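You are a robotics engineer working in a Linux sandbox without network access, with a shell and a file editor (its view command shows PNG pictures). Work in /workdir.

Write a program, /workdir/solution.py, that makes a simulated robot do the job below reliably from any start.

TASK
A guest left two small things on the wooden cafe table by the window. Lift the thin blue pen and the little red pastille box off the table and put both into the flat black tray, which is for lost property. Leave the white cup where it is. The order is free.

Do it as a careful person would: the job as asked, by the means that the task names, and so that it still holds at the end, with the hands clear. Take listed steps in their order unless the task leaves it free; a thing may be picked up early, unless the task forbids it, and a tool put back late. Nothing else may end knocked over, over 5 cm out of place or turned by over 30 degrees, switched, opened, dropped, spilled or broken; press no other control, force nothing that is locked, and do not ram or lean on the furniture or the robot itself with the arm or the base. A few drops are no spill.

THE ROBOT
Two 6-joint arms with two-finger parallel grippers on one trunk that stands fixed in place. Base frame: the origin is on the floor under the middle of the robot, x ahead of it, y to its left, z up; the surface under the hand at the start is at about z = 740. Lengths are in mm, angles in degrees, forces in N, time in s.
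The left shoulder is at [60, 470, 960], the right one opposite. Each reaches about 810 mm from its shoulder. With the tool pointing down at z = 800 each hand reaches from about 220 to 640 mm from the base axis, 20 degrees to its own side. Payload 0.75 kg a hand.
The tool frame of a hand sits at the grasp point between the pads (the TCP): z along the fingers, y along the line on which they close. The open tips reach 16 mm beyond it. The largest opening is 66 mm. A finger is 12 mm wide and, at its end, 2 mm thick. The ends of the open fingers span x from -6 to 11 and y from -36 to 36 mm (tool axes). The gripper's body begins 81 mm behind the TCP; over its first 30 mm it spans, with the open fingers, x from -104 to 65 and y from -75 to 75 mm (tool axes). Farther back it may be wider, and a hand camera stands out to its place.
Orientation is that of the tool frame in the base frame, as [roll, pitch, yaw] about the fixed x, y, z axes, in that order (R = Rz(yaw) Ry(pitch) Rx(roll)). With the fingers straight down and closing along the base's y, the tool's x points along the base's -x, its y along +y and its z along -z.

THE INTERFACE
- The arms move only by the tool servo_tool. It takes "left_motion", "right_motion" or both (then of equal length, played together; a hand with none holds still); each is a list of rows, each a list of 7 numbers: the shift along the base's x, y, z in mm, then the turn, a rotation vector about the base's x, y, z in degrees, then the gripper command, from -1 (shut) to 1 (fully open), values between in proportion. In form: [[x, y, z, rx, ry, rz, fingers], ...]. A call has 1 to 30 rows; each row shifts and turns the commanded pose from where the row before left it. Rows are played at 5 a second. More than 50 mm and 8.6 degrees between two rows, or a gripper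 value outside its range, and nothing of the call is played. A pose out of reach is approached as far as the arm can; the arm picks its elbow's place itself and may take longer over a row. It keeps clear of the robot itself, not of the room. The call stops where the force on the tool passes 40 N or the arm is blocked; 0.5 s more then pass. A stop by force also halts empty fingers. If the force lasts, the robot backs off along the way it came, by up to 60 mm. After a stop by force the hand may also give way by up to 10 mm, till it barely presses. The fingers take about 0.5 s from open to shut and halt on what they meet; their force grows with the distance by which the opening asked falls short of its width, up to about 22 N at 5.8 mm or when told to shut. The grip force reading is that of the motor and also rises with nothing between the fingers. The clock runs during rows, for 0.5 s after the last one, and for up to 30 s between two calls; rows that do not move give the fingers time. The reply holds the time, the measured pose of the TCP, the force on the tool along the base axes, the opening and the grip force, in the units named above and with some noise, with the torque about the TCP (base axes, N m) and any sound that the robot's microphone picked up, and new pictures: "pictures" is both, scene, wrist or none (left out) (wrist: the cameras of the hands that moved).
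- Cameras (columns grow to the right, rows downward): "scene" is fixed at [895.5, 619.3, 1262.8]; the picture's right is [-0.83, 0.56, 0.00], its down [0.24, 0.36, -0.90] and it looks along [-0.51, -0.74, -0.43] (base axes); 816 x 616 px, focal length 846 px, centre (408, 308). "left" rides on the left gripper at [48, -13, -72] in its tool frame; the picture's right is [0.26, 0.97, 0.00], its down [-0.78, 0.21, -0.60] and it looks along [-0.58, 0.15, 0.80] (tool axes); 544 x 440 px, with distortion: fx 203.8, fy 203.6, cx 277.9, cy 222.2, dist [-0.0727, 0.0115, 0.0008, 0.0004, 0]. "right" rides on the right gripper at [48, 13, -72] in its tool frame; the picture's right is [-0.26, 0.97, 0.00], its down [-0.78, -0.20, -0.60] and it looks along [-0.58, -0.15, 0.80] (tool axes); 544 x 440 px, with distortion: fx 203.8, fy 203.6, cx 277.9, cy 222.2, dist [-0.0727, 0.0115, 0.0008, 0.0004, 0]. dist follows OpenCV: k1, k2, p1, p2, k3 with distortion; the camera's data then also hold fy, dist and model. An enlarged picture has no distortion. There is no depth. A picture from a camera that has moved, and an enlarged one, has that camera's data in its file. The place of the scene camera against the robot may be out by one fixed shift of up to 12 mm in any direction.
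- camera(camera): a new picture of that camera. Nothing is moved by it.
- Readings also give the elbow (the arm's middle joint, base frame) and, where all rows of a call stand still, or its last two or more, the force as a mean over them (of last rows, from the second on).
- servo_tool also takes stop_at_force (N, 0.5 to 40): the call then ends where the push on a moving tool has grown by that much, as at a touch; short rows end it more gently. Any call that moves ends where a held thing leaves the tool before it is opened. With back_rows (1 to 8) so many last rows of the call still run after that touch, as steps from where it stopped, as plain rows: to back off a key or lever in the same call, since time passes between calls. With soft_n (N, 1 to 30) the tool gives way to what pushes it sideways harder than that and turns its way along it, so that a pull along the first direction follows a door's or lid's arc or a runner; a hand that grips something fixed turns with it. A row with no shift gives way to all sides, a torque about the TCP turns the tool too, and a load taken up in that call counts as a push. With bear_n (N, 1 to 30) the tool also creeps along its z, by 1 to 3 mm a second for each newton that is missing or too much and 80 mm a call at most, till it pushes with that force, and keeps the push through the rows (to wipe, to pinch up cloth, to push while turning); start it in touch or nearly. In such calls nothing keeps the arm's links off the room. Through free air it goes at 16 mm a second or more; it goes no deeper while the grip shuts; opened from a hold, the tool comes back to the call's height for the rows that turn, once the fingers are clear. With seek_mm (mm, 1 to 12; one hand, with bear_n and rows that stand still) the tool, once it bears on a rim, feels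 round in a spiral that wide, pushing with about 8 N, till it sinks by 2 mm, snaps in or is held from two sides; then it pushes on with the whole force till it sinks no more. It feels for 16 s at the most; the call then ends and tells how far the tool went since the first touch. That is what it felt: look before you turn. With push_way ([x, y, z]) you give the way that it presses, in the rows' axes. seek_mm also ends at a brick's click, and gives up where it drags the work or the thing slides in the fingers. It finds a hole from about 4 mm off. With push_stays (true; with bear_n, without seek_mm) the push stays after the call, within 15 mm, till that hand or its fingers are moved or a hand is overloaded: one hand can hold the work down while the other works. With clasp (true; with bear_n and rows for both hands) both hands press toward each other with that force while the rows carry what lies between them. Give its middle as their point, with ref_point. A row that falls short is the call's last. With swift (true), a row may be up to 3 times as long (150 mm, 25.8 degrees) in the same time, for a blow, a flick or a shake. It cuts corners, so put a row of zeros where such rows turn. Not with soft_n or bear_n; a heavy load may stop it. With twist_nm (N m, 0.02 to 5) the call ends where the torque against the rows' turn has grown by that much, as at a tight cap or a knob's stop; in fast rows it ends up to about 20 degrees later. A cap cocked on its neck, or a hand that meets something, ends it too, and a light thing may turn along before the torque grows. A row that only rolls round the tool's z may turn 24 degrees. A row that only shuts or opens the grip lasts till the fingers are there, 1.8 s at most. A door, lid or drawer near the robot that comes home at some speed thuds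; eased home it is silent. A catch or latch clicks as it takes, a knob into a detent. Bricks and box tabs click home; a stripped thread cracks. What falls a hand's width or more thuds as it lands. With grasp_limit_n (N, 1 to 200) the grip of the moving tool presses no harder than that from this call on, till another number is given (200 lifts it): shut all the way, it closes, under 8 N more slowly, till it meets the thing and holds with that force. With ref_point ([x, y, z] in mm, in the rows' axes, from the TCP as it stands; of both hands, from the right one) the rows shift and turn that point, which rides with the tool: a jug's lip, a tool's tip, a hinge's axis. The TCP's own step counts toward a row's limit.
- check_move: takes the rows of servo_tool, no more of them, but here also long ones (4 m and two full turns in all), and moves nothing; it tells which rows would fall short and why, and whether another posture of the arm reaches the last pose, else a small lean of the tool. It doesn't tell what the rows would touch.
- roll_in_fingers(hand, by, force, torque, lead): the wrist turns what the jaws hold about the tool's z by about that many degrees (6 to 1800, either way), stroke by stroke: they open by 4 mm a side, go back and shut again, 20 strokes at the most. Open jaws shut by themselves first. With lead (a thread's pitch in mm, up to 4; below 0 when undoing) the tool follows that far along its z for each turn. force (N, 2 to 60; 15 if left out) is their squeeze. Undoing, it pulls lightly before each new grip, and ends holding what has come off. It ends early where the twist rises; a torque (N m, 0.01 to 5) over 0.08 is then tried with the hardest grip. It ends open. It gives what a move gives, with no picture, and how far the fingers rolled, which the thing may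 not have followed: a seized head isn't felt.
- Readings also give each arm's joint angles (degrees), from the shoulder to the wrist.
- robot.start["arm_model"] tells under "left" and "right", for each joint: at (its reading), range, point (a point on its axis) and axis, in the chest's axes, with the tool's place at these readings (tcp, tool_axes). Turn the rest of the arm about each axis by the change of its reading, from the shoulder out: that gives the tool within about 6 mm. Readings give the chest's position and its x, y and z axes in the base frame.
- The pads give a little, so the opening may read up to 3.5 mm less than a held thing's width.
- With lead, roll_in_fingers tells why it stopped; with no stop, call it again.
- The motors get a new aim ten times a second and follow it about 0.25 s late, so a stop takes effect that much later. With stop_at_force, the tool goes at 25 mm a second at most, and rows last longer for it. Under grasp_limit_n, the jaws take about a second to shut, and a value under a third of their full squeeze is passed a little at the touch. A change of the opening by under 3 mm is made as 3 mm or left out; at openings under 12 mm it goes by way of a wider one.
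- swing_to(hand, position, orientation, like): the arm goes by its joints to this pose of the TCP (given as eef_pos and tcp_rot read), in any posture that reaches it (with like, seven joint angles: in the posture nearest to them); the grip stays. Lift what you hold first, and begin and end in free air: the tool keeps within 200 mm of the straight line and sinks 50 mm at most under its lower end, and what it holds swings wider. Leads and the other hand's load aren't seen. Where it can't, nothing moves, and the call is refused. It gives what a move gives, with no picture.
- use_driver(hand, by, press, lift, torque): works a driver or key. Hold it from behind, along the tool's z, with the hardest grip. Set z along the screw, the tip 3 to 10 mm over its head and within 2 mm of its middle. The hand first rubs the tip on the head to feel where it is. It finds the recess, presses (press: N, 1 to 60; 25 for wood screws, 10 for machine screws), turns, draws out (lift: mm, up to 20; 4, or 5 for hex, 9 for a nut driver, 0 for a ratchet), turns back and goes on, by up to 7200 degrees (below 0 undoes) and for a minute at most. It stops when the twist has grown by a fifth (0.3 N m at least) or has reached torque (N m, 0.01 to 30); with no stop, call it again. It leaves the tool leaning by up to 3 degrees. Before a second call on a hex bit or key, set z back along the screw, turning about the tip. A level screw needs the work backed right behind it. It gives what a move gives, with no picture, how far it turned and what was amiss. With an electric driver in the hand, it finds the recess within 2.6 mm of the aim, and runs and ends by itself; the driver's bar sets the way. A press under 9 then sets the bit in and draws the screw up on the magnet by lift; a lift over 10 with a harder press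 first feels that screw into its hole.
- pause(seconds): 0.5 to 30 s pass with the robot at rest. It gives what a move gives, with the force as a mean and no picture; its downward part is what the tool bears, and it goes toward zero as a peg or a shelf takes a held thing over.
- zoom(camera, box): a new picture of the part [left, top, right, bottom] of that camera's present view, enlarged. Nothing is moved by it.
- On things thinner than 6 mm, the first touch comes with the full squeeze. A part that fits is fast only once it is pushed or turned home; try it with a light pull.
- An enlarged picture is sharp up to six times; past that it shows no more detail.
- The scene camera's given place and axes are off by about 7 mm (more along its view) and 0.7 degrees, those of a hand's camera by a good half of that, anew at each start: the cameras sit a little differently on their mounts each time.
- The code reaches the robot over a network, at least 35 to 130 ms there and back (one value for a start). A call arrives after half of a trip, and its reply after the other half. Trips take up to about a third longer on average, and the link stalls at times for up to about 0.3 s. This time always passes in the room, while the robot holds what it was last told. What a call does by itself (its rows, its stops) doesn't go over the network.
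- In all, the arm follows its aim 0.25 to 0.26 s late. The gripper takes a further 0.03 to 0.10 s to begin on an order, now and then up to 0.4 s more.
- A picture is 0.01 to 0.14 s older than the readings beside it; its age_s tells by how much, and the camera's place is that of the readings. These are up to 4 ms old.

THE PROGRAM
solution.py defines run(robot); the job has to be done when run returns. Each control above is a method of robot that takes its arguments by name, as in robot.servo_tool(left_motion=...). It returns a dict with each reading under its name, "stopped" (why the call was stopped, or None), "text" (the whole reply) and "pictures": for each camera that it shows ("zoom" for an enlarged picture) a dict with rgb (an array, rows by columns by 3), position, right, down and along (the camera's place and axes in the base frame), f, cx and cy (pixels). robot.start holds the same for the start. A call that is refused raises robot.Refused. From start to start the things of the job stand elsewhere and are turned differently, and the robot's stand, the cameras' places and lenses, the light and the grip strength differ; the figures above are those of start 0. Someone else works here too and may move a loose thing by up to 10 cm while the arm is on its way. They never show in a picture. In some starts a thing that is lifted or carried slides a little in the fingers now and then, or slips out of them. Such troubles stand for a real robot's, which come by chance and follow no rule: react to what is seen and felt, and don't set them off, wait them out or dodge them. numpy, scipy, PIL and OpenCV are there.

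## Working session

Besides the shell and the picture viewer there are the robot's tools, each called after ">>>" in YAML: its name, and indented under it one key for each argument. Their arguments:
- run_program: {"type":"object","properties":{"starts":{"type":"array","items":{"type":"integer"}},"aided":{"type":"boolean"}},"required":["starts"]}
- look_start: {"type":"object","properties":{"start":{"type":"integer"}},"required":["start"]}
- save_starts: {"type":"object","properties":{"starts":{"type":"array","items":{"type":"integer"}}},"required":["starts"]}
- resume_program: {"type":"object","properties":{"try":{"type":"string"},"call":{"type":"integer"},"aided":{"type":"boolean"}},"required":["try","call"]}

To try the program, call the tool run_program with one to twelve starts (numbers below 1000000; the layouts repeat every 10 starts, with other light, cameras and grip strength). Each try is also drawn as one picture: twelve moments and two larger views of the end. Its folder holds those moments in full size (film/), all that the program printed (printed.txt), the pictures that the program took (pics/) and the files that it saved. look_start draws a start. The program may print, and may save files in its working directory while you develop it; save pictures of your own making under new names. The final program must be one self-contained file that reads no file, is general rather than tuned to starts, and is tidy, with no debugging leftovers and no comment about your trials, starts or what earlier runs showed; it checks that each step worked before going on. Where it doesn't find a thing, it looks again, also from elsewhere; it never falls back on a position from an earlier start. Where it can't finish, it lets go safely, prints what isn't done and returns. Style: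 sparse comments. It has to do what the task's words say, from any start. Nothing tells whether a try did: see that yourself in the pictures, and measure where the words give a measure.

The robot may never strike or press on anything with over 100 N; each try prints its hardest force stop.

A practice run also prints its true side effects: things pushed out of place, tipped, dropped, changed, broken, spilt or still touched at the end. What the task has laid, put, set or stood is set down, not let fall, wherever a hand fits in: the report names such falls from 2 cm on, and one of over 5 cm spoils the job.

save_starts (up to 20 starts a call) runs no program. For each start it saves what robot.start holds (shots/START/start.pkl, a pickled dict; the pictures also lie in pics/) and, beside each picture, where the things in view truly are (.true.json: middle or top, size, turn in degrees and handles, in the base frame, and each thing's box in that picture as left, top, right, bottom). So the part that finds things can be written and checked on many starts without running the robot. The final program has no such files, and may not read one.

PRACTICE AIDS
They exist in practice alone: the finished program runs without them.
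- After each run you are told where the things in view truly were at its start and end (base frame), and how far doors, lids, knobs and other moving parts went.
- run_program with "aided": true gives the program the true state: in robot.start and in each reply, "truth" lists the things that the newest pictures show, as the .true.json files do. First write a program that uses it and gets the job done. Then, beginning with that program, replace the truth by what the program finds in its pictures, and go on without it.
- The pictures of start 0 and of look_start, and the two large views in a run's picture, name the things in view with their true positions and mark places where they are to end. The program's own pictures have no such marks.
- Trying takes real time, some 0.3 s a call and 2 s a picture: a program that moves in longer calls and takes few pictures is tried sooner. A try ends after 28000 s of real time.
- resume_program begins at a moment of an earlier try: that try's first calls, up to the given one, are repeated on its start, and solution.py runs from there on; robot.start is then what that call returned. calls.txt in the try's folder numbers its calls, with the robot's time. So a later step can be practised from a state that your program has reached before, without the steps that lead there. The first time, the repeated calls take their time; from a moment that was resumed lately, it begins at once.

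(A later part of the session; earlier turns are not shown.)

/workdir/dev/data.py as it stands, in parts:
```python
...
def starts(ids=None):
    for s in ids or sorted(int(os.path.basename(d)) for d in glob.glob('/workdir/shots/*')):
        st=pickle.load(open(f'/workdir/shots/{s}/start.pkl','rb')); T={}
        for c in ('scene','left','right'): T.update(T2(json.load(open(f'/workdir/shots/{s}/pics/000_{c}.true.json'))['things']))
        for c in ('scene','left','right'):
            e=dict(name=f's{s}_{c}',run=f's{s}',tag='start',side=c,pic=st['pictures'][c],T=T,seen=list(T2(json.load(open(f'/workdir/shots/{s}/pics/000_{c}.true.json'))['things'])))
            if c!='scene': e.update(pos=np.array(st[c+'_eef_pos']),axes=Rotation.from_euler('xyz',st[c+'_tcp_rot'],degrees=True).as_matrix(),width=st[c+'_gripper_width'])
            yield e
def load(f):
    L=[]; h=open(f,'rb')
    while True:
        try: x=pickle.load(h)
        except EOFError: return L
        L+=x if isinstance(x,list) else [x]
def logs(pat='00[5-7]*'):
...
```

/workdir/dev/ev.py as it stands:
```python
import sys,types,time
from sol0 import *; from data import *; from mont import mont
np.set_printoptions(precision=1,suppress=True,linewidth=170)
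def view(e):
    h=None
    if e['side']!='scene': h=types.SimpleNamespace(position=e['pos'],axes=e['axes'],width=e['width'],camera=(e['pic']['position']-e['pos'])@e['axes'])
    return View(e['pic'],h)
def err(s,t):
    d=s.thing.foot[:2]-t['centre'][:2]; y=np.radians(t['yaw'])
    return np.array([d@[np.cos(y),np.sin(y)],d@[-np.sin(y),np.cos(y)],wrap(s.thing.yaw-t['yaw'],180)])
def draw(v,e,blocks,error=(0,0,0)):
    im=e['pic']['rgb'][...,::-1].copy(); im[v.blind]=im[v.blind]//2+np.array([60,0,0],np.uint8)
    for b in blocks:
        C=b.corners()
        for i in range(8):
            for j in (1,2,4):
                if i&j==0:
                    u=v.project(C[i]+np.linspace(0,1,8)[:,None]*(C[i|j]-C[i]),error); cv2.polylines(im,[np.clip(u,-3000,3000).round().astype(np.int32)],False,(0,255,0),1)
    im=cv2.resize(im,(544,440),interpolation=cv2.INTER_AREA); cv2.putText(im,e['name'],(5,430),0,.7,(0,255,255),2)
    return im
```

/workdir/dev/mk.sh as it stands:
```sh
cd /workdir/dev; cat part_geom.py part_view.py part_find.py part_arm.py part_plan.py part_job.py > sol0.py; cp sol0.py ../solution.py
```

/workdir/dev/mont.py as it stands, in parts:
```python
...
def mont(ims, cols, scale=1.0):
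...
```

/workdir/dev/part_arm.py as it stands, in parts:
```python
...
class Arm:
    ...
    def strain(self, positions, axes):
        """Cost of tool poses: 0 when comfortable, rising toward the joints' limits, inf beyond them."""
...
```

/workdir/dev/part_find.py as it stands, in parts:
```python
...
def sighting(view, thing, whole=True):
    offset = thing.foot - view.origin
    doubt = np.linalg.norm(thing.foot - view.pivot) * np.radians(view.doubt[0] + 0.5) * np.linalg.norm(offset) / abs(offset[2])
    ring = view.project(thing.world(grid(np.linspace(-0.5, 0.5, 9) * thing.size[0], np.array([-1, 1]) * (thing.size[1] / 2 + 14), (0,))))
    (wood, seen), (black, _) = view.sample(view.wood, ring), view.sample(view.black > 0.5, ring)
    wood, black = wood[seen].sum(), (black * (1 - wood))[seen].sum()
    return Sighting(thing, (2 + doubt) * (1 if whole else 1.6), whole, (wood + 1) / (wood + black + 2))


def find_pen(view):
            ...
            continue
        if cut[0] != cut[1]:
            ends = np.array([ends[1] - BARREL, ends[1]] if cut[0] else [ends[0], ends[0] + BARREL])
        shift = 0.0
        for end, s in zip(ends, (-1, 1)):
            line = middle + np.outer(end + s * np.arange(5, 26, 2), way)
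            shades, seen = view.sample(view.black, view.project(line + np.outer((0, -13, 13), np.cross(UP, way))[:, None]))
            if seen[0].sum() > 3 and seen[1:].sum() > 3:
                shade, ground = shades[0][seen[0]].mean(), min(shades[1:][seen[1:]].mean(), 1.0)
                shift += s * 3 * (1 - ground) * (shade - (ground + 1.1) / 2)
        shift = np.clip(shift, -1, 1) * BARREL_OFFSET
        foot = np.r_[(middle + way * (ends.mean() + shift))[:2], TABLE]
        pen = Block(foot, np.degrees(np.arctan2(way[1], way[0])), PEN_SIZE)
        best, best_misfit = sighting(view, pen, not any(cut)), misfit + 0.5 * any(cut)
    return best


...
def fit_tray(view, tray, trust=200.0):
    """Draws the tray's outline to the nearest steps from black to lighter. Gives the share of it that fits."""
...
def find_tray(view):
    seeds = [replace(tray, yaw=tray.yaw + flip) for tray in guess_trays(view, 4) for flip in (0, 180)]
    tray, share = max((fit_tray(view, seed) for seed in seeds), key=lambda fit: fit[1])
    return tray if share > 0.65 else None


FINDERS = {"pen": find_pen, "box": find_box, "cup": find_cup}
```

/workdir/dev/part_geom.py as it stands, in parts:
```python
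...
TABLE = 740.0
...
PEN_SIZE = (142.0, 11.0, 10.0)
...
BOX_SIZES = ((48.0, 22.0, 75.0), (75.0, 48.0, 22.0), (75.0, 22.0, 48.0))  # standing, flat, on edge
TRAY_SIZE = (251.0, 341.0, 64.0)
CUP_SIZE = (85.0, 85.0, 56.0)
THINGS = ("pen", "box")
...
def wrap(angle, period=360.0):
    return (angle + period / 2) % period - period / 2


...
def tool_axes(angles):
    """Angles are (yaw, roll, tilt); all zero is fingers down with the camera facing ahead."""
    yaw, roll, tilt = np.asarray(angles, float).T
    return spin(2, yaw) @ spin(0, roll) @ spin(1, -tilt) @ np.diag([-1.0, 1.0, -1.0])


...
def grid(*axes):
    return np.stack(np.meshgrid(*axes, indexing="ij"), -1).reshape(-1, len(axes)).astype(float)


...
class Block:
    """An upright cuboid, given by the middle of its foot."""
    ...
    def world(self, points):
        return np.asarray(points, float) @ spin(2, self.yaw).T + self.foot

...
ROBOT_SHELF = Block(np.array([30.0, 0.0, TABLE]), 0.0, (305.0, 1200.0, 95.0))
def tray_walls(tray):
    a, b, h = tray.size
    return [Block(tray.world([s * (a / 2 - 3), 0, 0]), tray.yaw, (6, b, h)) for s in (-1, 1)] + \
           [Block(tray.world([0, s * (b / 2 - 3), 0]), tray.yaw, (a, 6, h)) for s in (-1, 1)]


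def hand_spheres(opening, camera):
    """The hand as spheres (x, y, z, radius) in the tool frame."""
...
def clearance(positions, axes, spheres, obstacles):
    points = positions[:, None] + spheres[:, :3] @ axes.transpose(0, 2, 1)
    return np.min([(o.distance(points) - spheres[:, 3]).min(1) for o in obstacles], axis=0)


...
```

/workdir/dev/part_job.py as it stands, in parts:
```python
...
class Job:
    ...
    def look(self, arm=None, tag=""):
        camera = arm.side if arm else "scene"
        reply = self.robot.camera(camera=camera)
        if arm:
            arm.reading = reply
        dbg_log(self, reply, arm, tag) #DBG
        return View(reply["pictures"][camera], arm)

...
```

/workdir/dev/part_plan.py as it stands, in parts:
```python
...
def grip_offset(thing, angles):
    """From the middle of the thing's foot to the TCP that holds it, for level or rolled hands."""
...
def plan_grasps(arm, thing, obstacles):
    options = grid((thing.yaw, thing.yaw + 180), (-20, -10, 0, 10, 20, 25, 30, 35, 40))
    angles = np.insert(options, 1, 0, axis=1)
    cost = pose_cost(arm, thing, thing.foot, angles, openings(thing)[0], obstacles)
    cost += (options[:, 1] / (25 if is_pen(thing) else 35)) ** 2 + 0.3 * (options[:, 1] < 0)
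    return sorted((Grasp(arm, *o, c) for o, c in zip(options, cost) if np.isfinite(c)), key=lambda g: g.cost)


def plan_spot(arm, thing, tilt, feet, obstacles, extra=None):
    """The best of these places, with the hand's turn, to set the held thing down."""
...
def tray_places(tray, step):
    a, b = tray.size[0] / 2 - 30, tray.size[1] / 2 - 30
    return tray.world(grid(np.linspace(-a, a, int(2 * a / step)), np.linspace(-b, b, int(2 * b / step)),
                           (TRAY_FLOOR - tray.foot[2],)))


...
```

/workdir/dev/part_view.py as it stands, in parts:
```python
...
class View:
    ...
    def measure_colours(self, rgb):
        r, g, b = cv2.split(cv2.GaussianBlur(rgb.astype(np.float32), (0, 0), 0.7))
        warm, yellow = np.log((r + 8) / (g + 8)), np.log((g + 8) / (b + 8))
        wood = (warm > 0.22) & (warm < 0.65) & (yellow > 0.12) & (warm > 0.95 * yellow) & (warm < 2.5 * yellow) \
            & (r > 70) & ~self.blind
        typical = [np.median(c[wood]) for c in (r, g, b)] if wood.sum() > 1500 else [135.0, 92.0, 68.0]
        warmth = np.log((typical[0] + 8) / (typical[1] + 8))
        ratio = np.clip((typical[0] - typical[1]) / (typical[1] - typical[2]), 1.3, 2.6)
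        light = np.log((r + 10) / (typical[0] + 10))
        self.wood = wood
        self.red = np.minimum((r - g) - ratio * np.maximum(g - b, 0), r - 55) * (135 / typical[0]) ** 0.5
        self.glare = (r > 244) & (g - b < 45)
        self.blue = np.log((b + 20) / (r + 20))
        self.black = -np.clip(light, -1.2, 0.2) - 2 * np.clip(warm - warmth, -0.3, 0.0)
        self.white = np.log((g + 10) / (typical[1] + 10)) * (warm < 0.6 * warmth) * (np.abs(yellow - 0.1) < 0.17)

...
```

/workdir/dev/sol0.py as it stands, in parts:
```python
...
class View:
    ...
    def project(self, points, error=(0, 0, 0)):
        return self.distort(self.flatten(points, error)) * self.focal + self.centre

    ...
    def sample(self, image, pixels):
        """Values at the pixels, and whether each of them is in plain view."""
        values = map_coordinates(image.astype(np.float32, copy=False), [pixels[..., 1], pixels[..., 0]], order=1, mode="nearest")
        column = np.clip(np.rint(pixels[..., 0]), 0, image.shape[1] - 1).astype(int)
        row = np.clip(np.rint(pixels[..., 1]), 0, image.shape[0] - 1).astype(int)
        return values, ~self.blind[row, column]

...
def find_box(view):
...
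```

View /workdir/dev/m1.png

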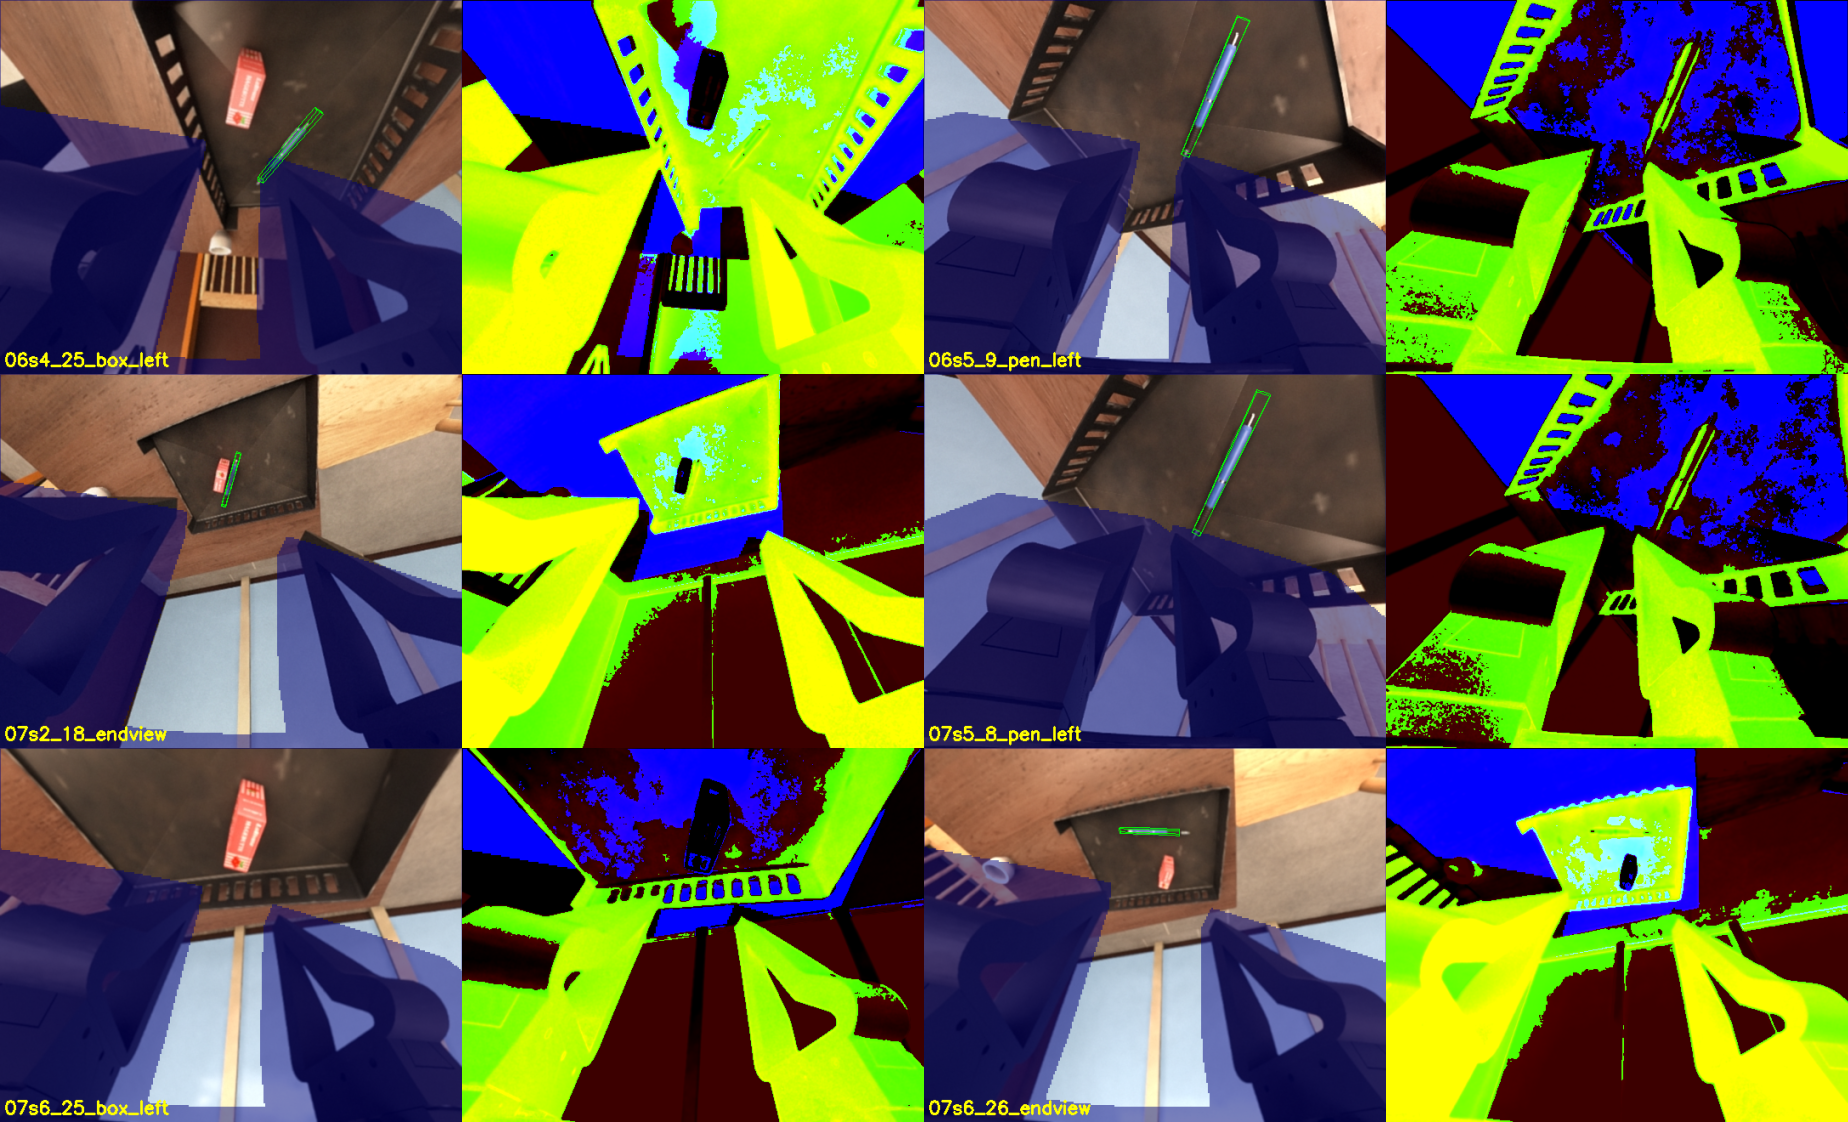

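```bash
cd /workdir/dev; cat > t.py <<'E'
from ev import *
R={}
for e in list(starts())+list(logs()):
    if e['tag'] not in ('start','trayview','endview','pen_left','box_left'): continue
    v=view(e); T=e['T']; r,g,b=cv2.split(cv2.GaussianBlur(e['pic']['rgb'].astype(np.float32),(0,0),.7)); warm=np.log((r+8)/(g+8))
    tray=Block(np.r_[T['tray']['centre'][:2],TABLE],T['tray']['yaw'],TRAY_SIZE)
    a,s=v.sample(warm,v.project(tray.world(grid(np.arange(-60,61,10),np.arange(-100,101,10),(4,)))))
    rr,_=v.sample(r,v.project(tray.world(grid(np.arange(-60,61,10),np.arange(-100,101,10),(4,))))); s&=(rr>70)&(a<.4)
    w=warm[v.wood]
    if e['tag']=='start': R.setdefault('table '+e['side'][0],[]).append(np.percentile(w,50))
    if s.sum()>40: R.setdefault('tray '+e['side'][0],[]).append(np.percentile(a[s],85))
for k,x in R.items(): print(k,' '.join('%.2f'%q for q in sorted(x)))
E
python3 t.py
```

```text
table s 0.26 0.26 0.27 0.30 0.32 0.32 0.32 0.34 0.38 0.38 0.38 0.38 0.39 0.42 0.44 0.44 0.45 0.46 0.49 0.49
tray s 0.13 0.16 0.17 0.19 0.19 0.20 0.20 0.21 0.21 0.21 0.22 0.22 0.23 0.24 0.25 0.27 0.28 0.28
table l 0.34 0.35 0.36 0.37 0.38 0.38 0.38 0.39 0.39 0.39 0.39 0.40 0.41 0.41 0.41 0.41 0.42 0.42 0.43 0.43
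table r 0.32 0.32 0.33 0.34 0.35 0.36 0.36 0.37 0.37 0.37 0.37 0.38 0.38 0.38 0.39 0.39 0.39 0.41 0.42 0.42
tray l 0.15 0.18 0.18 0.19 0.20 0.21 0.21 0.22 0.22 0.22 0.22 0.22 0.22 0.23 0.24 0.24 0.24 0.24 0.24 0.25 0.25 0.25 0.25 0.26 0.26 0.27 0.28 0.29
tray r 0.23 0.24 0.25 0.25
```

```bash
cd /workdir/dev; python3 - <<'E'
s=open('part_view.py').read()
s=s.replace("""        typical = [np.median(c[wood]) for c in (r, g, b)] if wood.sum() > 1500""","""        table = wood & (warm > 0.29)
        typical = [np.median(c[table]) for c in (r, g, b)] if table.sum() > 1500""")
open('part_view.py','w').write(s)
s=open('part_find.py').read()
s=s.replace("wood, black = wood[seen].sum(), (black * (1 - wood))[seen].sum()","wood, black = (wood * (1 - black))[seen].sum(), black[seen].sum()")
open('part_find.py','w').write(s)
E
sh mk.sh; cat > t.py <<'E'
from ev import *
R={}
for e in logs():
    if e['side']=='scene' or not any(e['tag'].endswith(k) for k in ('_h1','_h2','_left','endview')): continue
    v=view(e)
    for n in THINGS:
        if e['tag'][:3] not in (n,'end'): continue
        s=FINDERS[n](v)
        R.setdefault(e['tag']+n,[]).append('%.0f/%.1f'%(err(s,e['T'][n])[0],s.on_wood) if s else 'X')
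for k,x in R.items(): print(k,*x)
X=[]
for e in starts():
    v=view(e)
    if e['side']=='scene':
        t=find_tray(v); X.append(np.r_[t.foot[:2]-e['T']['tray']['centre'][:2],wrap(t.yaw-e['T']['tray']['yaw']),100*fit_tray(v,t,25.)[1]])
print(np.array(X).T)
E
python3 t.py
```

```text
pen_h1pen 1/0.9 9/0.9 3/0.9 -18/0.9 4/0.9 -10/0.9 8/0.9 12/0.9 -14/0.9 15/0.9 4/0.9 -3/0.9 -13/0.9 -3/0.9
pen_h2pen -2/0.9 5/0.9 -0/0.9 -11/0.9 X 3/0.9 -10/0.9 X 5/0.9 8/0.9 -11/0.9 -7/0.9 -2/0.9 3/0.9 2/0.9 -3/0.9 -11/0.9 -3/0.9 -3/0.9
pen_leftpen -25/0.1 X -15/0.1 -38/0.1 -15/0.1 -15/0.1 -11/0.1 -27/0.1 -34/0.1 -14/0.1 -16/0.1 -24/0.1 -30/0.1 -19/0.1
box_h1box 4/0.9 -13/0.9 2/0.9 -2/0.9 6/0.9 -5/0.9 11/0.8 8/0.9 -3/0.9 -9/0.9 13/0.9 -3/0.9 5/0.9
box_h2box -1/0.9 -5/0.9 3/0.9 -3/0.9 6/0.8 -2/0.9 12/0.9 6/0.7 -2/0.9 -10/0.9 8/0.9 4/0.9 5/0.9
box_leftbox -8/0.1 4/0.1 -8/0.9 -6/0.5 -6/0.1 10/0.1 -2/0.1 13/0.1 -2/0.2 -7/0.9 9/0.1 -5/0.2 -9/0.1
endviewpen -12/0.1 -11/0.1 -54/0.1 5/0.1 -7/0.1 -45/0.1 -39/0.1 -17/0.1 -39/0.1 -52/0.1 -47/0.1
endviewbox -12/0.1 0/0.2 -10/0.1 -19/0.1 9/0.2 -12/0.1 6/0.1 7/0.1 14/0.1 -6/0.1 -18/0.2
[[ -7.   14.1  -6.1  14.7  13.8   5.2  -5.   -8.   12.    4.    5.9  12.9  -4.6   4.9  12.5  -4.9  15.3   2.2   8.8  13.4]
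 [  5.2   2.7  -1.8   7.7  12.   -0.3  -8.5   4.4 -11.3   1.9   5.5  18.4   3.6  19.3   3.1  11.4  17.8   8.9   2.2   6.2]
 [ -0.9   0.   -0.8   0.3  -0.5  -0.8  -0.7  -0.5   1.1   1.9   0.6  -0.2  -1.   -0.7   0.3   0.8  -0.3   0.2   0.7   0.4]
 [ 91.6  95.2  94.6  87.1  96.7  98.5  78.9  99.3  92.9  82.6  97.   97.6  96.3  87.5  87.5  95.8  92.7  92.   89.1  94.2]]
```

```bash
cd /workdir/dev; python3 - <<'E'
s=open('part_find.py').read()
s=s.replace("""shades[0][seen[0]].mean(), min(shades[1:][seen[1:]].mean(), 1.0)
                shift += s * 3 * (1 - ground) * (shade - (ground + 1.1) / 2)""","""shades[0][seen[0]].mean(), shades[1:][seen[1:]].mean()
                shift += s * 5 * max(0.55 - ground, 0) * (shade - ground - 0.45)""")
open('part_find.py','w').write(s)
E
sh mk.sh; python3 t.py | head -8
```

```text
pen_h1pen 1/0.9 9/0.9 3/0.9 -18/0.9 4/0.9 -10/0.9 8/0.9 12/0.9 -14/0.9 15/0.9 4/0.9 -3/0.9 -13/0.9 -3/0.9
pen_h2pen -2/0.9 2/0.9 -0/0.9 -11/0.9 X 3/0.9 -10/0.9 X 5/0.9 8/0.9 -11/0.9 -11/0.9 -6/0.9 3/0.9 2/0.9 -5/0.9 -11/0.9 -3/0.9 -3/0.9
pen_leftpen -25/0.1 X -16/0.1 -40/0.1 -15/0.1 -15/0.1 -11/0.1 -27/0.1 -36/0.1 -14/0.1 -17/0.1 -25/0.1 -30/0.1 -19/0.1
box_h1box 4/0.9 -13/0.9 2/0.9 -2/0.9 6/0.9 -5/0.9 11/0.8 8/0.9 -3/0.9 -9/0.9 13/0.9 -3/0.9 5/0.9
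box_h2box -1/0.9 -5/0.9 3/0.9 -3/0.9 6/0.8 -2/0.9 12/0.9 6/0.7 -2/0.9 -10/0.9 8/0.9 4/0.9 5/0.9
box_leftbox -8/0.1 4/0.1 -8/0.9 -6/0.5 -6/0.1 10/0.1 -2/0.1 13/0.1 -2/0.2 -7/0.9 9/0.1 -5/0.2 -9/0.1
endviewpen -12/0.1 -11/0.1 -54/0.1 5/0.1 -7/0.1 -45/0.1 -42/0.1 -17/0.1 -39/0.1 -52/0.1 -47/0.1
endviewbox -12/0.1 0/0.2 -10/0.1 -19/0.1 9/0.2 -12/0.1 6/0.1 7/0.1 14/0.1 -6/0.1 -18/0.2
```

>>> run_program:
  starts: [0,5,3]
  aided: true

```text
start 0: the program crashed; ended at 13 s after 6 calls; force stops 0; side effects: none; picture: runs/009_start0/film.png
truly, at the start (base frame, mm): pen middle [328.0, 65.0, 745.0], turned 36.0 degrees; letter tray middle [626.0, 52.0, 772.0], turned 173.0 degrees; rosehip pastille box middle [502.0, -175.0, 777.0], turned 103.0 degrees; espresso cup middle [526.0, -271.0, 768.0], turned -90.0 degrees
truly, at the end (base frame, mm): pen middle [328.0, 65.0, 745.0], turned 36.0 degrees; letter tray middle [626.0, 52.0, 772.0], turned 173.0 degrees; rosehip pastille box middle [502.0, -175.0, 777.0], turned 103.0 degrees; espresso cup middle [526.0, -271.0, 768.0], turned -90.0 degrees
tray [619.2  61.8 740. ] 172.25645102362293 0.0
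in_tray pen -227 0.95
pen left [323.1  84.4 740. ] 215 25.0 1.8 (142.0, 11.0, 10.0) False
Traceback (most recent call last):
  File "solution.py", line 1063, in run
    job.attempt(job.work)
    ~~~~~~~~~~~^^^^^^^^^^
  File "solution.py", line 1046, in attempt
    step(*args)
    ~~~~^^^^^^^
  File "solution.py", line 1054, in work
    self.attempt(self.put_away, name)
    ~~~~~~~~~~~~^^^^^^^^^^^^^^^^^^^^^
  File "solution.py", line 1046, in attempt
    step(*args)
    ~~~~^^^^^^^
  File "solution.py", line 1029, in put_away
    self.attempt(self.transfer, name)
    ~~~~~~~~~~~~^^^^^^^^^^^^^^^^^^^^^
  File "solution.py", line 1046, in attempt
    step(*args)
    ~~~~^^^^^^^
  File "solution.py", line 1004, in transfer
    if not self.line_up(name, grasp):
           ~~~~~~~~~~~~^^^^^^^^^^^^^
  File "solution.py", line 911, in line_up
    found, before = self.note(self.look(arm, name + "_h1"))[name], None
                              ~~~~~~~~~^^^^^^^^^^^^^^^^^^^
  File "solution.py", line 803, in look
    dbg_log(self, reply, arm, tag) #DBG
    ~~~~~~~^^^^^^^^^^^^^^^^^^^^^^^
  File "solution.py", line 1073, in dbg_log
    LOG.append(dict(tag=tag, side=side, pic=r["pictures"][side], pos=a.position, axes=a.axes, width=a.width, truth=r.get("truth", []), tray=job.tray and (job.tray.foot, job.tray.yaw))) #DBG
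                                                                     ^^^^^^^^^^
  File "solution.py", line 490, in position
    return np.array(self.reading[self.side + "_eef_pos"])
                    ~~~~~~~~~~~~^^^^^^^^^^^^^^^^^^^^^^^^
KeyError: 'left_eef_pos'

start 5: the program crashed; ended at 9 s after 5 calls; force stops 0; side effects: none; picture: runs/009_start5/film.png
truly, at the start (base frame, mm): pen middle [314.0, 168.0, 745.0], turned -6.0 degrees; letter tray middle [706.0, 176.0, 772.0], turned -92.0 degrees; rosehip pastille box middle [469.0, -64.0, 777.0], turned -163.0 degrees; espresso cup middle [520.0, -157.0, 768.0], turned -90.0 degrees
truly, at the end (base frame, mm): pen middle [314.0, 168.0, 745.0], turned -6.0 degrees; letter tray middle [706.0, 176.0, 772.0], turned -92.0 degrees; rosehip pastille box middle [469.0, -64.0, 777.0], turned -163.0 degrees; espresso cup middle [520.0, -157.0, 768.0], turned -90.0 degrees
tray [711.2 175.7 740. ] 267.16480947578054 0.0
in_tray pen -301 0.8
pen left [310.4 185.2 740. ] -5 20.0 2.4 (142.0, 11.0, 10.0) False
Traceback (most recent call last):
  File "solution.py", line 1063, in run
    job.attempt(job.work)
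    ~~~~~~~~~~~^^^^^^^^^^
  File "solution.py", line 1046, in attempt
    step(*args)
    ~~~~^^^^^^^
  File "solution.py", line 1054, in work
    self.attempt(self.put_away, name)
    ~~~~~~~~~~~~^^^^^^^^^^^^^^^^^^^^^
  File "solution.py", line 1046, in attempt
    step(*args)
    ~~~~^^^^^^^
  File "solution.py", line 1029, in put_away
    self.attempt(self.transfer, name)
    ~~~~~~~~~~~~^^^^^^^^^^^^^^^^^^^^^
  File "solution.py", line 1046, in attempt
    step(*args)
    ~~~~^^^^^^^
  File "solution.py", line 1004, in transfer
    if not self.line_up(name, grasp):
           ~~~~~~~~~~~~^^^^^^^^^^^^^
  File "solution.py", line 911, in line_up
    found, before = self.note(self.look(arm, name + "_h1"))[name], None
                              ~~~~~~~~~^^^^^^^^^^^^^^^^^^^
  File "solution.py", line 803, in look
    dbg_log(self, reply, arm, tag) #DBG
    ~~~~~~~^^^^^^^^^^^^^^^^^^^^^^^
  File "solution.py", line 1073, in dbg_log
    LOG.append(dict(tag=tag, side=side, pic=r["pictures"][side], pos=a.position, axes=a.axes, width=a.width, truth=r.get("truth", []), tray=job.tray and (job.tray.foot, job.tray.yaw))) #DBG
                                                                     ^^^^^^^^^^
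  File "solution.py", line 490, in position
    return np.array(self.reading[self.side + "_eef_pos"])
                    ~~~~~~~~~~~~^^^^^^^^^^^^^^^^^^^^^^^^
KeyError: 'left_eef_pos'

start 3: the program crashed; ended at 11 s after 5 calls; force stops 0; side effects: none; picture: runs/009_start3/film.png
truly, at the start (base frame, mm): pen middle [311.0, 179.0, 745.0], turned -110.0 degrees; letter tray middle [619.0, 124.0, 772.0], turned 5.0 degrees; rosehip pastille box middle [421.0, -74.0, 777.0], turned 91.0 degrees; espresso cup middle [426.0, -171.0, 768.0], turned -90.0 degrees
truly, at the end (base frame, mm): pen middle [311.0, 179.0, 745.0], turned -110.0 degrees; letter tray middle [619.0, 124.0, 772.0], turned 5.0 degrees; rosehip pastille box middle [421.0, -74.0, 777.0], turned 91.0 degrees; espresso cup middle [426.0, -171.0, 768.0], turned -90.0 degrees
tray [633.9 131.6 740. ] 365.2781261665833 0.0
in_tray pen -238 0.94
pen left [299.7 163.8 740. ] -109 0.0 0.7 (142.0, 11.0, 10.0) False
Traceback (most recent call last):
  File "solution.py", line 1063, in run
    job.attempt(job.work)
    ~~~~~~~~~~~^^^^^^^^^^
  File "solution.py", line 1046, in attempt
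    step(*args)
    ~~~~^^^^^^^
  File "solution.py", line 1054, in work
    self.attempt(self.put_away, name)
    ~~~~~~~~~~~~^^^^^^^^^^^^^^^^^^^^^
  File "solution.py", line 1046, in attempt
    step(*args)
    ~~~~^^^^^^^
  File "solution.py", line 1029, in put_away
    self.attempt(self.transfer, name)
    ~~~~~~~~~~~~^^^^^^^^^^^^^^^^^^^^^
  File "solution.py", line 1046, in attempt
    step(*args)
    ~~~~^^^^^^^
  File "solution.py", line 1004, in transfer
    if not self.line_up(name, grasp):
           ~~~~~~~~~~~~^^^^^^^^^^^^^
  File "solution.py", line 911, in line_up
    found, before = self.note(self.look(arm, name + "_h1"))[name], None
                              ~~~~~~~~~^^^^^^^^^^^^^^^^^^^
  File "solution.py", line 803, in look
    dbg_log(self, reply, arm, tag) #DBG
    ~~~~~~~^^^^^^^^^^^^^^^^^^^^^^^
  File "solution.py", line 1073, in dbg_log
    LOG.append(dict(tag=tag, side=side, pic=r["pictures"][side], pos=a.position, axes=a.axes, width=a.width, truth=r.get("truth", []), tray=job.tray and (job.tray.foot, job.tray.yaw))) #DBG
                                                                     ^^^^^^^^^^
  File "solution.py", line 490, in position
    return np.array(self.reading[self.side + "_eef_pos"])
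                    ~~~~~~~~~~~~^^^^^^^^^^^^^^^^^^^^^^^^
KeyError: 'left_eef_pos'
```

```bash
cd /workdir/dev; python3 - <<'E'
s=open('part_job.py').read()
s=s.replace("""        if arm:
            arm.reading = reply
""","")
open('part_job.py','w').write(s)
E
sh mk.sh; wc ../solution.py
```

```text
 1072  6196 50940 ../solution.py
```

>>> run_program:
  starts: [0,5,3]
  aided: true

```text
start 0: the program ran to its end; ended at 248 s after 205 calls; force stops 0; side effects: none; picture: runs/010_start0/film.png
truly, at the start (base frame, mm): pen middle [328.0, 65.0, 745.0], turned 36.0 degrees; letter tray middle [626.0, 52.0, 772.0], turned 173.0 degrees; rosehip pastille box middle [502.0, -175.0, 777.0], turned 103.0 degrees; espresso cup middle [526.0, -271.0, 768.0], turned -90.0 degrees
truly, at the end (base frame, mm): pen middle [617.0, 120.0, 749.0], turned 129.0 degrees; letter tray middle [626.0, 52.0, 772.0], turned 173.0 degrees; rosehip pastille box middle [557.0, 79.0, 781.0], turned 173.0 degrees; espresso cup middle [526.0, -271.0, 768.0], turned -90.0 degrees
tray [619.3  61.8 740. ] 172.26135227934708 0.0
in_tray pen -227 0.95
pen left [323.1  84.4 740. ] 215 25.0 1.8 (142.0, 11.0, 10.0) False
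  line [-50.8 -10.3 125.2] 0.5 True
  line [-2.4 -3.7 43.9] 0.1 True
  at [ 5.3  2.3 -0.7] True
  width 9.0
  spot [628.4 128.8 743.5] [ -0.  -67.6   3.5] [-51.1   8.   25. ] 0.7
tray [617.9  44.8 740. ] 172.29134131319034 0.8322093530123532
  spot [627.  111.8 743.5] [  0.  -67.6   3.5] [-52.3   8.   25. ] 1.4
  down [ 0.6 -0.6 -0.3]
in_tray pen 48 0.06
in_tray box -98 0.91
box right [ 483.2 -181.7  740. ] 104 0.0 2.0 (48.0, 22.0, 75.0) True
  line [  9.9  21.7 127.8] 1.3 True
  line [-1.   0.  58.3] 1.1 True
  at [ 2.9  1.  -5.4] False
  width 21.4
  spot [410. -50. 740.] [193.3 121.8   0. ] [135.3   0.    0. ] 0.3
  down [ 2.7 -0.5  4.5]
in_tray box -100 0.95
tray [619.6  60.8 740. ] 172.18214031470418 0.9156317846330112
box left [402.7 -60.  740. ] 316 25.0 1.3 (48.0, 22.0, 75.0) False
  line [-32.1 -10.9 116.7] 0.5 True
  line [-1.2  0.2 61.6] -0.8 True
  at [ 0.4 -1.8 -4.4] True
  width 21.4
  spot [578.3  71.7 743.5] [42.4 -5.2  3.5] [-21.2   0.   25. ] 0.7
tray [618.5  44.6 740. ] 172.43811945089035 0.8004724789152114
  spot [569.4  77.3 743.5] [ 53.1 -26.    3.5] [-7.3  0.  25. ] 0.9
  down [ -1.7  -1.  -13.4]
in_tray box 39 0.08
in_tray pen 42 0.05
in_tray box 35 0.07
The pen and the pastille box are in the tray.

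start 5: the program ran to its end; ended at 92 s after 104 calls; force stops 0; side effects: none; picture: runs/010_start5/film.png
truly, at the start (base frame, mm): pen middle [314.0, 168.0, 745.0], turned -6.0 degrees; letter tray middle [706.0, 176.0, 772.0], turned -92.0 degrees; rosehip pastille box middle [469.0, -64.0, 777.0], turned -163.0 degrees; espresso cup middle [520.0, -157.0, 768.0], turned -90.0 degrees
truly, at the end (base frame, mm): pen middle [660.0, 178.0, 748.0], turned 21.0 degrees; letter tray middle [705.0, 177.0, 773.0], turned -93.0 degrees; rosehip pastille box middle [469.0, -64.0, 777.0], turned -163.0 degrees; espresso cup middle [520.0, -157.0, 768.0], turned -90.0 degrees
tray [711.2 175.7 740. ] 267.16462426335477 0.0
in_tray pen -301 0.8
pen left [310.4 185.2 740. ] -5 20.0 2.4 (142.0, 11.0, 10.0) False
  line [-46.4  11.1 127.1] 1.0 True
  line [ 4.7  2.6 44.5] 0.2 False
  at [ 2.8 -1.7 -2.5] True
  width 8.5
  spot [664.4 178.  743.5] [  0.  -46.8   3.5] [ 20.7 -24.   20. ] 1.4
  down [ 3.5 -2.3 -0.3]
in_tray pen 35 0.06
in_tray box -155 0.94
box: no hand can take it there
in_tray box -155 0.94
box: no hand can take it there
in_tray box -155 0.94
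box: no hand can take it there
in_tray box -155 0.94
box: no hand can take it there
in_tray box -155 0.94
box: no hand can take it there
in_tray box -155 0.94
box: no hand can take it there
in_tray box -155 0.94
box: no hand can take it there
in_tray box -155 0.94
box: no hand can take it there
in_tray pen 33 0.05
in_tray box -164 0.8
in_tray box -164 0.8
box: no hand can take it there
in_tray box -164 0.8
box: no hand can take it there
in_tray box -164 0.8
box: no hand can take it there
in_tray box -164 0.8
box: no hand can take it there
in_tray box -164 0.8
box: no hand can take it there
in_tray box -164 0.8
box: no hand can take it there
in_tray box -164 0.8
box: no hand can take it there
in_tray box -164 0.8
box: no hand can take it there
in_tray pen 34 0.05
in_tray box -159 0.77
in_tray box -159 0.77
box: no hand can take it there
in_tray box -159 0.77
box: no hand can take it there
in_tray box -159 0.77
box: no hand can take it there
in_tray box -159 0.77
box: no hand can take it there
in_tray box -159 0.77
box: no hand can take it there
in_tray box -159 0.77
box: no hand can take it there
in_tray box -159 0.77
box: no hand can take it there
in_tray box -159 0.77
box: no hand can take it there
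in_tray pen 34 0.05
in_tray box -164 0.76
Not done: the box is not in the tray.

start 3: the program ran to its end; ended at 177 s after 151 calls; force stops 1, the hardest at 40 N; side effects: none; picture: runs/010_start3/film.png
truly, at the start (base frame, mm): pen middle [311.0, 179.0, 745.0], turned -110.0 degrees; letter tray middle [619.0, 124.0, 772.0], turned 5.0 degrees; rosehip pastille box middle [421.0, -74.0, 777.0], turned 91.0 degrees; espresso cup middle [426.0, -171.0, 768.0], turned -90.0 degrees
truly, at the end (base frame, mm): pen middle [595.0, 167.0, 749.0], turned 41.0 degrees; letter tray middle [618.0, 124.0, 772.0], turned 5.0 degrees; rosehip pastille box middle [614.0, 120.0, 781.0], turned 131.0 degrees; espresso cup middle [426.0, -171.0, 768.0], turned -90.0 degrees
tray [633.9 131.6 740. ] 365.2781308438672 0.0
in_tray pen -238 0.94
pen left [299.7 163.8 740. ] -109 0.0 0.7 (142.0, 11.0, 10.0) False
  line [ 17.7  -2.7 128.4] -1.7 True
  line [ 7.1 -8.1 45.2] -1.1 True
  line [-2.2 -3.5 43.3] 0.1 True
  at [-8.9  3.  -2.6] True
  width 8.5
  spot [608.4 176.3 743.5] [-21.2  46.8   3.5] [ 44.5 -16.    0. ] 0.8
  down [ 3.  -1.7  3.8]
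in_tray pen 4 0.05
in_tray box -121 0.91
box left [419.4 -77.7 740. ] 269 35.0 1.0 (48.0, 22.0, 75.0) False
  line [-76.9   3.7 116.9] -16.4 True
  line [19.5 -3.5 62.5] 11.7 False
  line [-6.7  2.4 61.8] -0.9 True
  line [-2.5  1.2 62.4] 0.2 True
  at [-14.8  10.5  -5.5] False
  width 22.7
  spot [635.3 116.1 743.5] [  0.  -15.6   3.5] [-45.5   0.   35. ] 0.0
STOP [447.4 -69.1 939.9] 21.2 stopped in row 4 (left hand): the force on the tool passed its limit at 40 N (the readings are from after the 
  down [ 2.5 -0.  -5.5]
in_tray box 102 0.5
in_tray pen 5 0.05
in_tray box 87 0.08
The pen and the pastille box are in the tray.
```

```bash
cd /workdir/dev; cat > t.py <<'E'
from ev import *
ims=[]
for e in logs('010_start3'):
    if not e['tag'].startswith('box') and e['tag'] not in('near','over'): continue
    v=view(e); s=find_box(v) if e['tag'].startswith('box') else None
    if s: print(e['name'],err(s,e['T']['box']),s.info,s.thing.size,e['T']['box']['centre'],e['T']['box']['yaw'])
    ims.append(draw(v,e,[s.thing] if s else [],s.info[2] if s else (0,0,0)))
for e in logs('010_start0'):
    if e['side']!='scene': continue
    v=view(e); t=Block(np.array([619.3,61.8,740]),172.3,TRAY_SIZE); f,sh=fit_tray(v,t,25.); print(e['name'],f.foot,sh)
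    if len(ims)<12 and f.foot[1]<50: ims.append(draw(v,e,[f]))
cv2.imwrite('m1.png',mont(ims,4,.85))
E
python3 t.py
```

```text
10s3_12_box_h1 [-14.3 -18.9  12.9] (np.float64(11.629408554988725), np.float64(0.0), array([ 1.5, -3.9, -4.2])) (48.0, 22.0, 75.0) [421.0, -74.0, 777.0] 91.0
10s3_13_box_h2 [  3.1 -18.6   0.9] (np.float64(3.1114817084239133), np.float64(0.3611111111111111), array([ 2. , -4.9, -7.1])) (48.0, 22.0, 75.0) [421.0, -74.0, 777.0] 91.0
10s3_14_box_h2 [ -4.1 -18.1   2.4] (np.float64(3.451012346225643), np.float64(0.0), array([ 1.1, -5.1, -8.4])) (48.0, 22.0, 75.0) [421.0, -74.0, 777.0] 91.0
10s3_15_box_h2 [ -4.  -17.9   2. ] (np.float64(3.4858796996346078), np.float64(0.0), array([ 0.9, -5.1, -8.3])) (48.0, 22.0, 75.0) [421.0, -74.0, 777.0] 91.0
10s3_16_box_at [  8.3 -30.   78.9] (np.float64(16.54348613209171), np.float64(0.2777777777777778), array([ 0.5, -5.9, -9.9])) (48.0, 22.0, 75.0) [421.0, -74.0, 777.0] 91.0
10s3_21_box_left [ -5.  -20.1  -1.5] (np.float64(2.8690260837982318), np.float64(0.4444444444444444), array([ 4.2, -2.8, -4.4])) (48.0, 22.0, 75.0) [614.0, 120.0, 781.0] 131.0
10s0_0_watch [619.4  62.2 740. ] 0.9357021872640773
10s0_1_watch [619.1  61.9 740. ] 0.9247129643412573
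10s0_5_watch [619.1  61.1 740. ] 0.936328526620802
10s0_8_watch [617.9  44.9 740. ] 0.8324416395307974
10s0_11_watch [619.1  53.  740. ] 0.7417280171811508
10s0_13_watch [616.7  42.7 740. ] 0.6511657080786643
10s0_17_watch [619.9  60.2 740. ] 0.9366944622133337
10s0_20_watch [619.7  62.1 740. ] 0.9245867801122046
10s0_22_watch [620.   62.7 740. ] 0.9350673802709122
10s0_26_watch [619.7  62.3 740. ] 0.9352799097736888
10s0_29_watch [618.5  44.6 740. ] 0.8009932575002829
10s0_32_watch [617.7  44.6 740. ] 0.8140309758969182
10s0_34_watch [619.1  61.6 740. ] 0.9251675508756857
```

View /workdir/dev/m1.png

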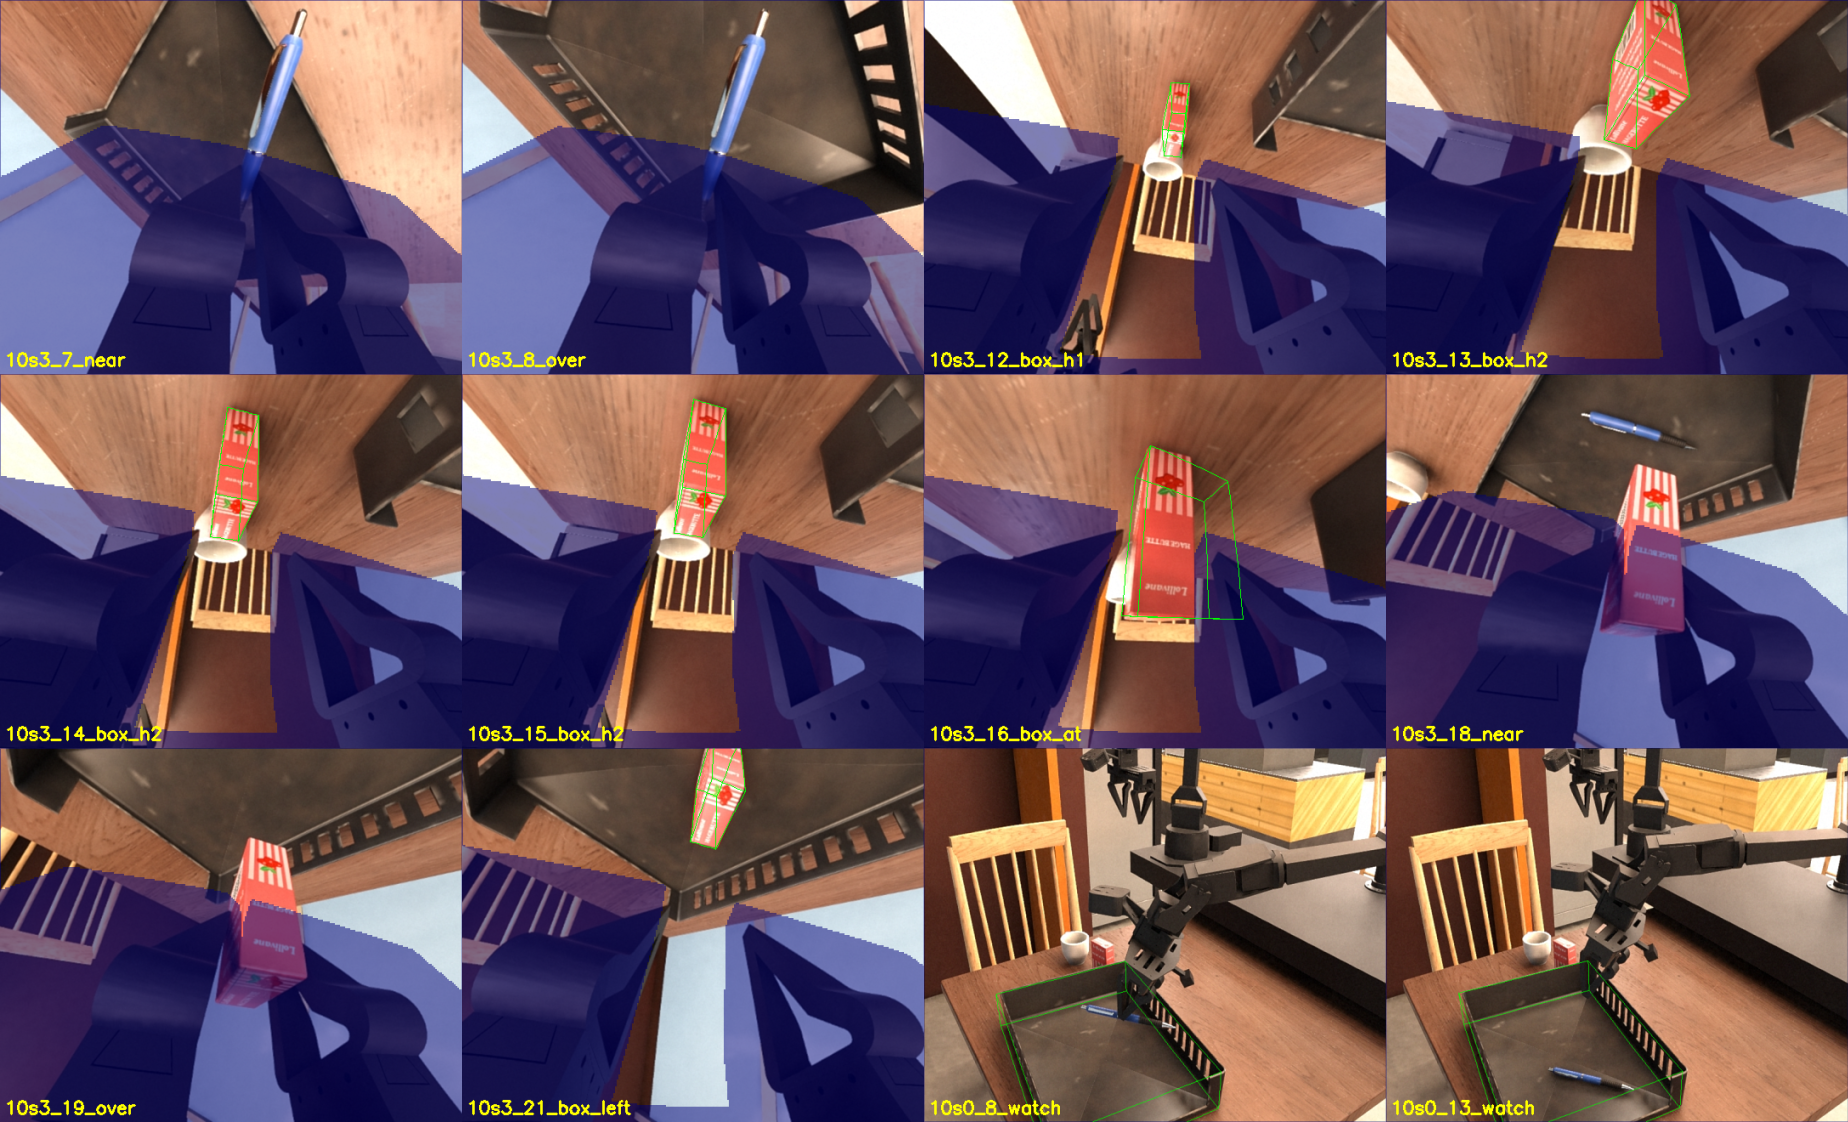

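```bash
cd /workdir/dev; cat > t.py <<'E'
from ev import *
import pickle
s=5
st=pickle.load(open(f'/workdir/shots/{s}/start.pkl','rb')); robot=types.SimpleNamespace(start=st)
T=next(starts([s]))['T']
W={n:Block(np.r_[t['centre'][:2],TABLE],t['yaw'],dict(pen=PEN_SIZE,box=BOX_SIZES[0],tray=TRAY_SIZE,cup=CUP_SIZE)[n]) for n,t in T.items()}
arms=[Arm(robot,h) for h in ('left','right')]
pen=Block(np.array([660,178,743.5]),21,PEN_SIZE)
obs=[ROBOT_SHELF,W['cup'],pen]+tray_walls(W['tray'])
for a in arms:
    print(a.side,[(round(g.yaw),g.tilt,round(g.cost,1)) for g in plan_grasps(a,W['box'],obs)])
    options = grid((W['box'].yaw, W['box'].yaw + 180), (-20, -10, 0, 10, 20, 25, 30, 35, 40)); ang=np.insert(options,1,0,axis=1)
    P=W['box'].foot+grip_offset(W['box'],ang); R=tool_axes(ang)
    print(a.strain(P,R)); print(clearance(P,R,hand_spheres(58,a.camera),obs))
    print([ (t,(lambda s:s and round(s.cost,1))(plan_spot(a,W['box'],t,tray_places(W['tray'],20),obs))) for t in (0,10,20,30)])
E
python3 t.py
```

```text
left []
[inf inf inf inf inf inf inf inf inf inf inf inf inf inf inf inf inf inf]
[ 6.8  6.9  7.7  8.7  9.7 10.2 10.7 11.1 11.4 10.3  9.3  8.3  7.3  6.8  6.8  7.   7.3  7.6]
[(0, np.float64(5.8)), (10, np.float64(0.8)), (20, np.float64(0.3)), (30, np.float64(1.3))]
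right [(17, np.float64(10.0), np.float64(3.7)), (17, np.float64(20.0), np.float64(4.1)), (17, np.float64(25.0), np.float64(4.3)), (17, np.float64(30.0), np.float64(4.5)), (17, np.float64(35.0), np.float64(4.8)), (-163, np.float64(-20.0), np.float64(5.0)), (-163, np.float64(-10.0), np.float64(5.1)), (17, np.float64(40.0), np.float64(5.4)), (-163, np.float64(0.0), np.float64(5.5))]
[0.4 0.6 1.2 inf inf inf inf inf inf inf inf 0.6 0.  0.  0.  0.  0.2 0.6]
[ 6.8  6.9  7.7  8.7  9.7 10.2 10.7 11.1 11.4 10.3  9.3  8.3  7.3  6.8  6.8  7.   7.3  7.6]
[(0, None), (10, None), (20, None), (30, None)]
```

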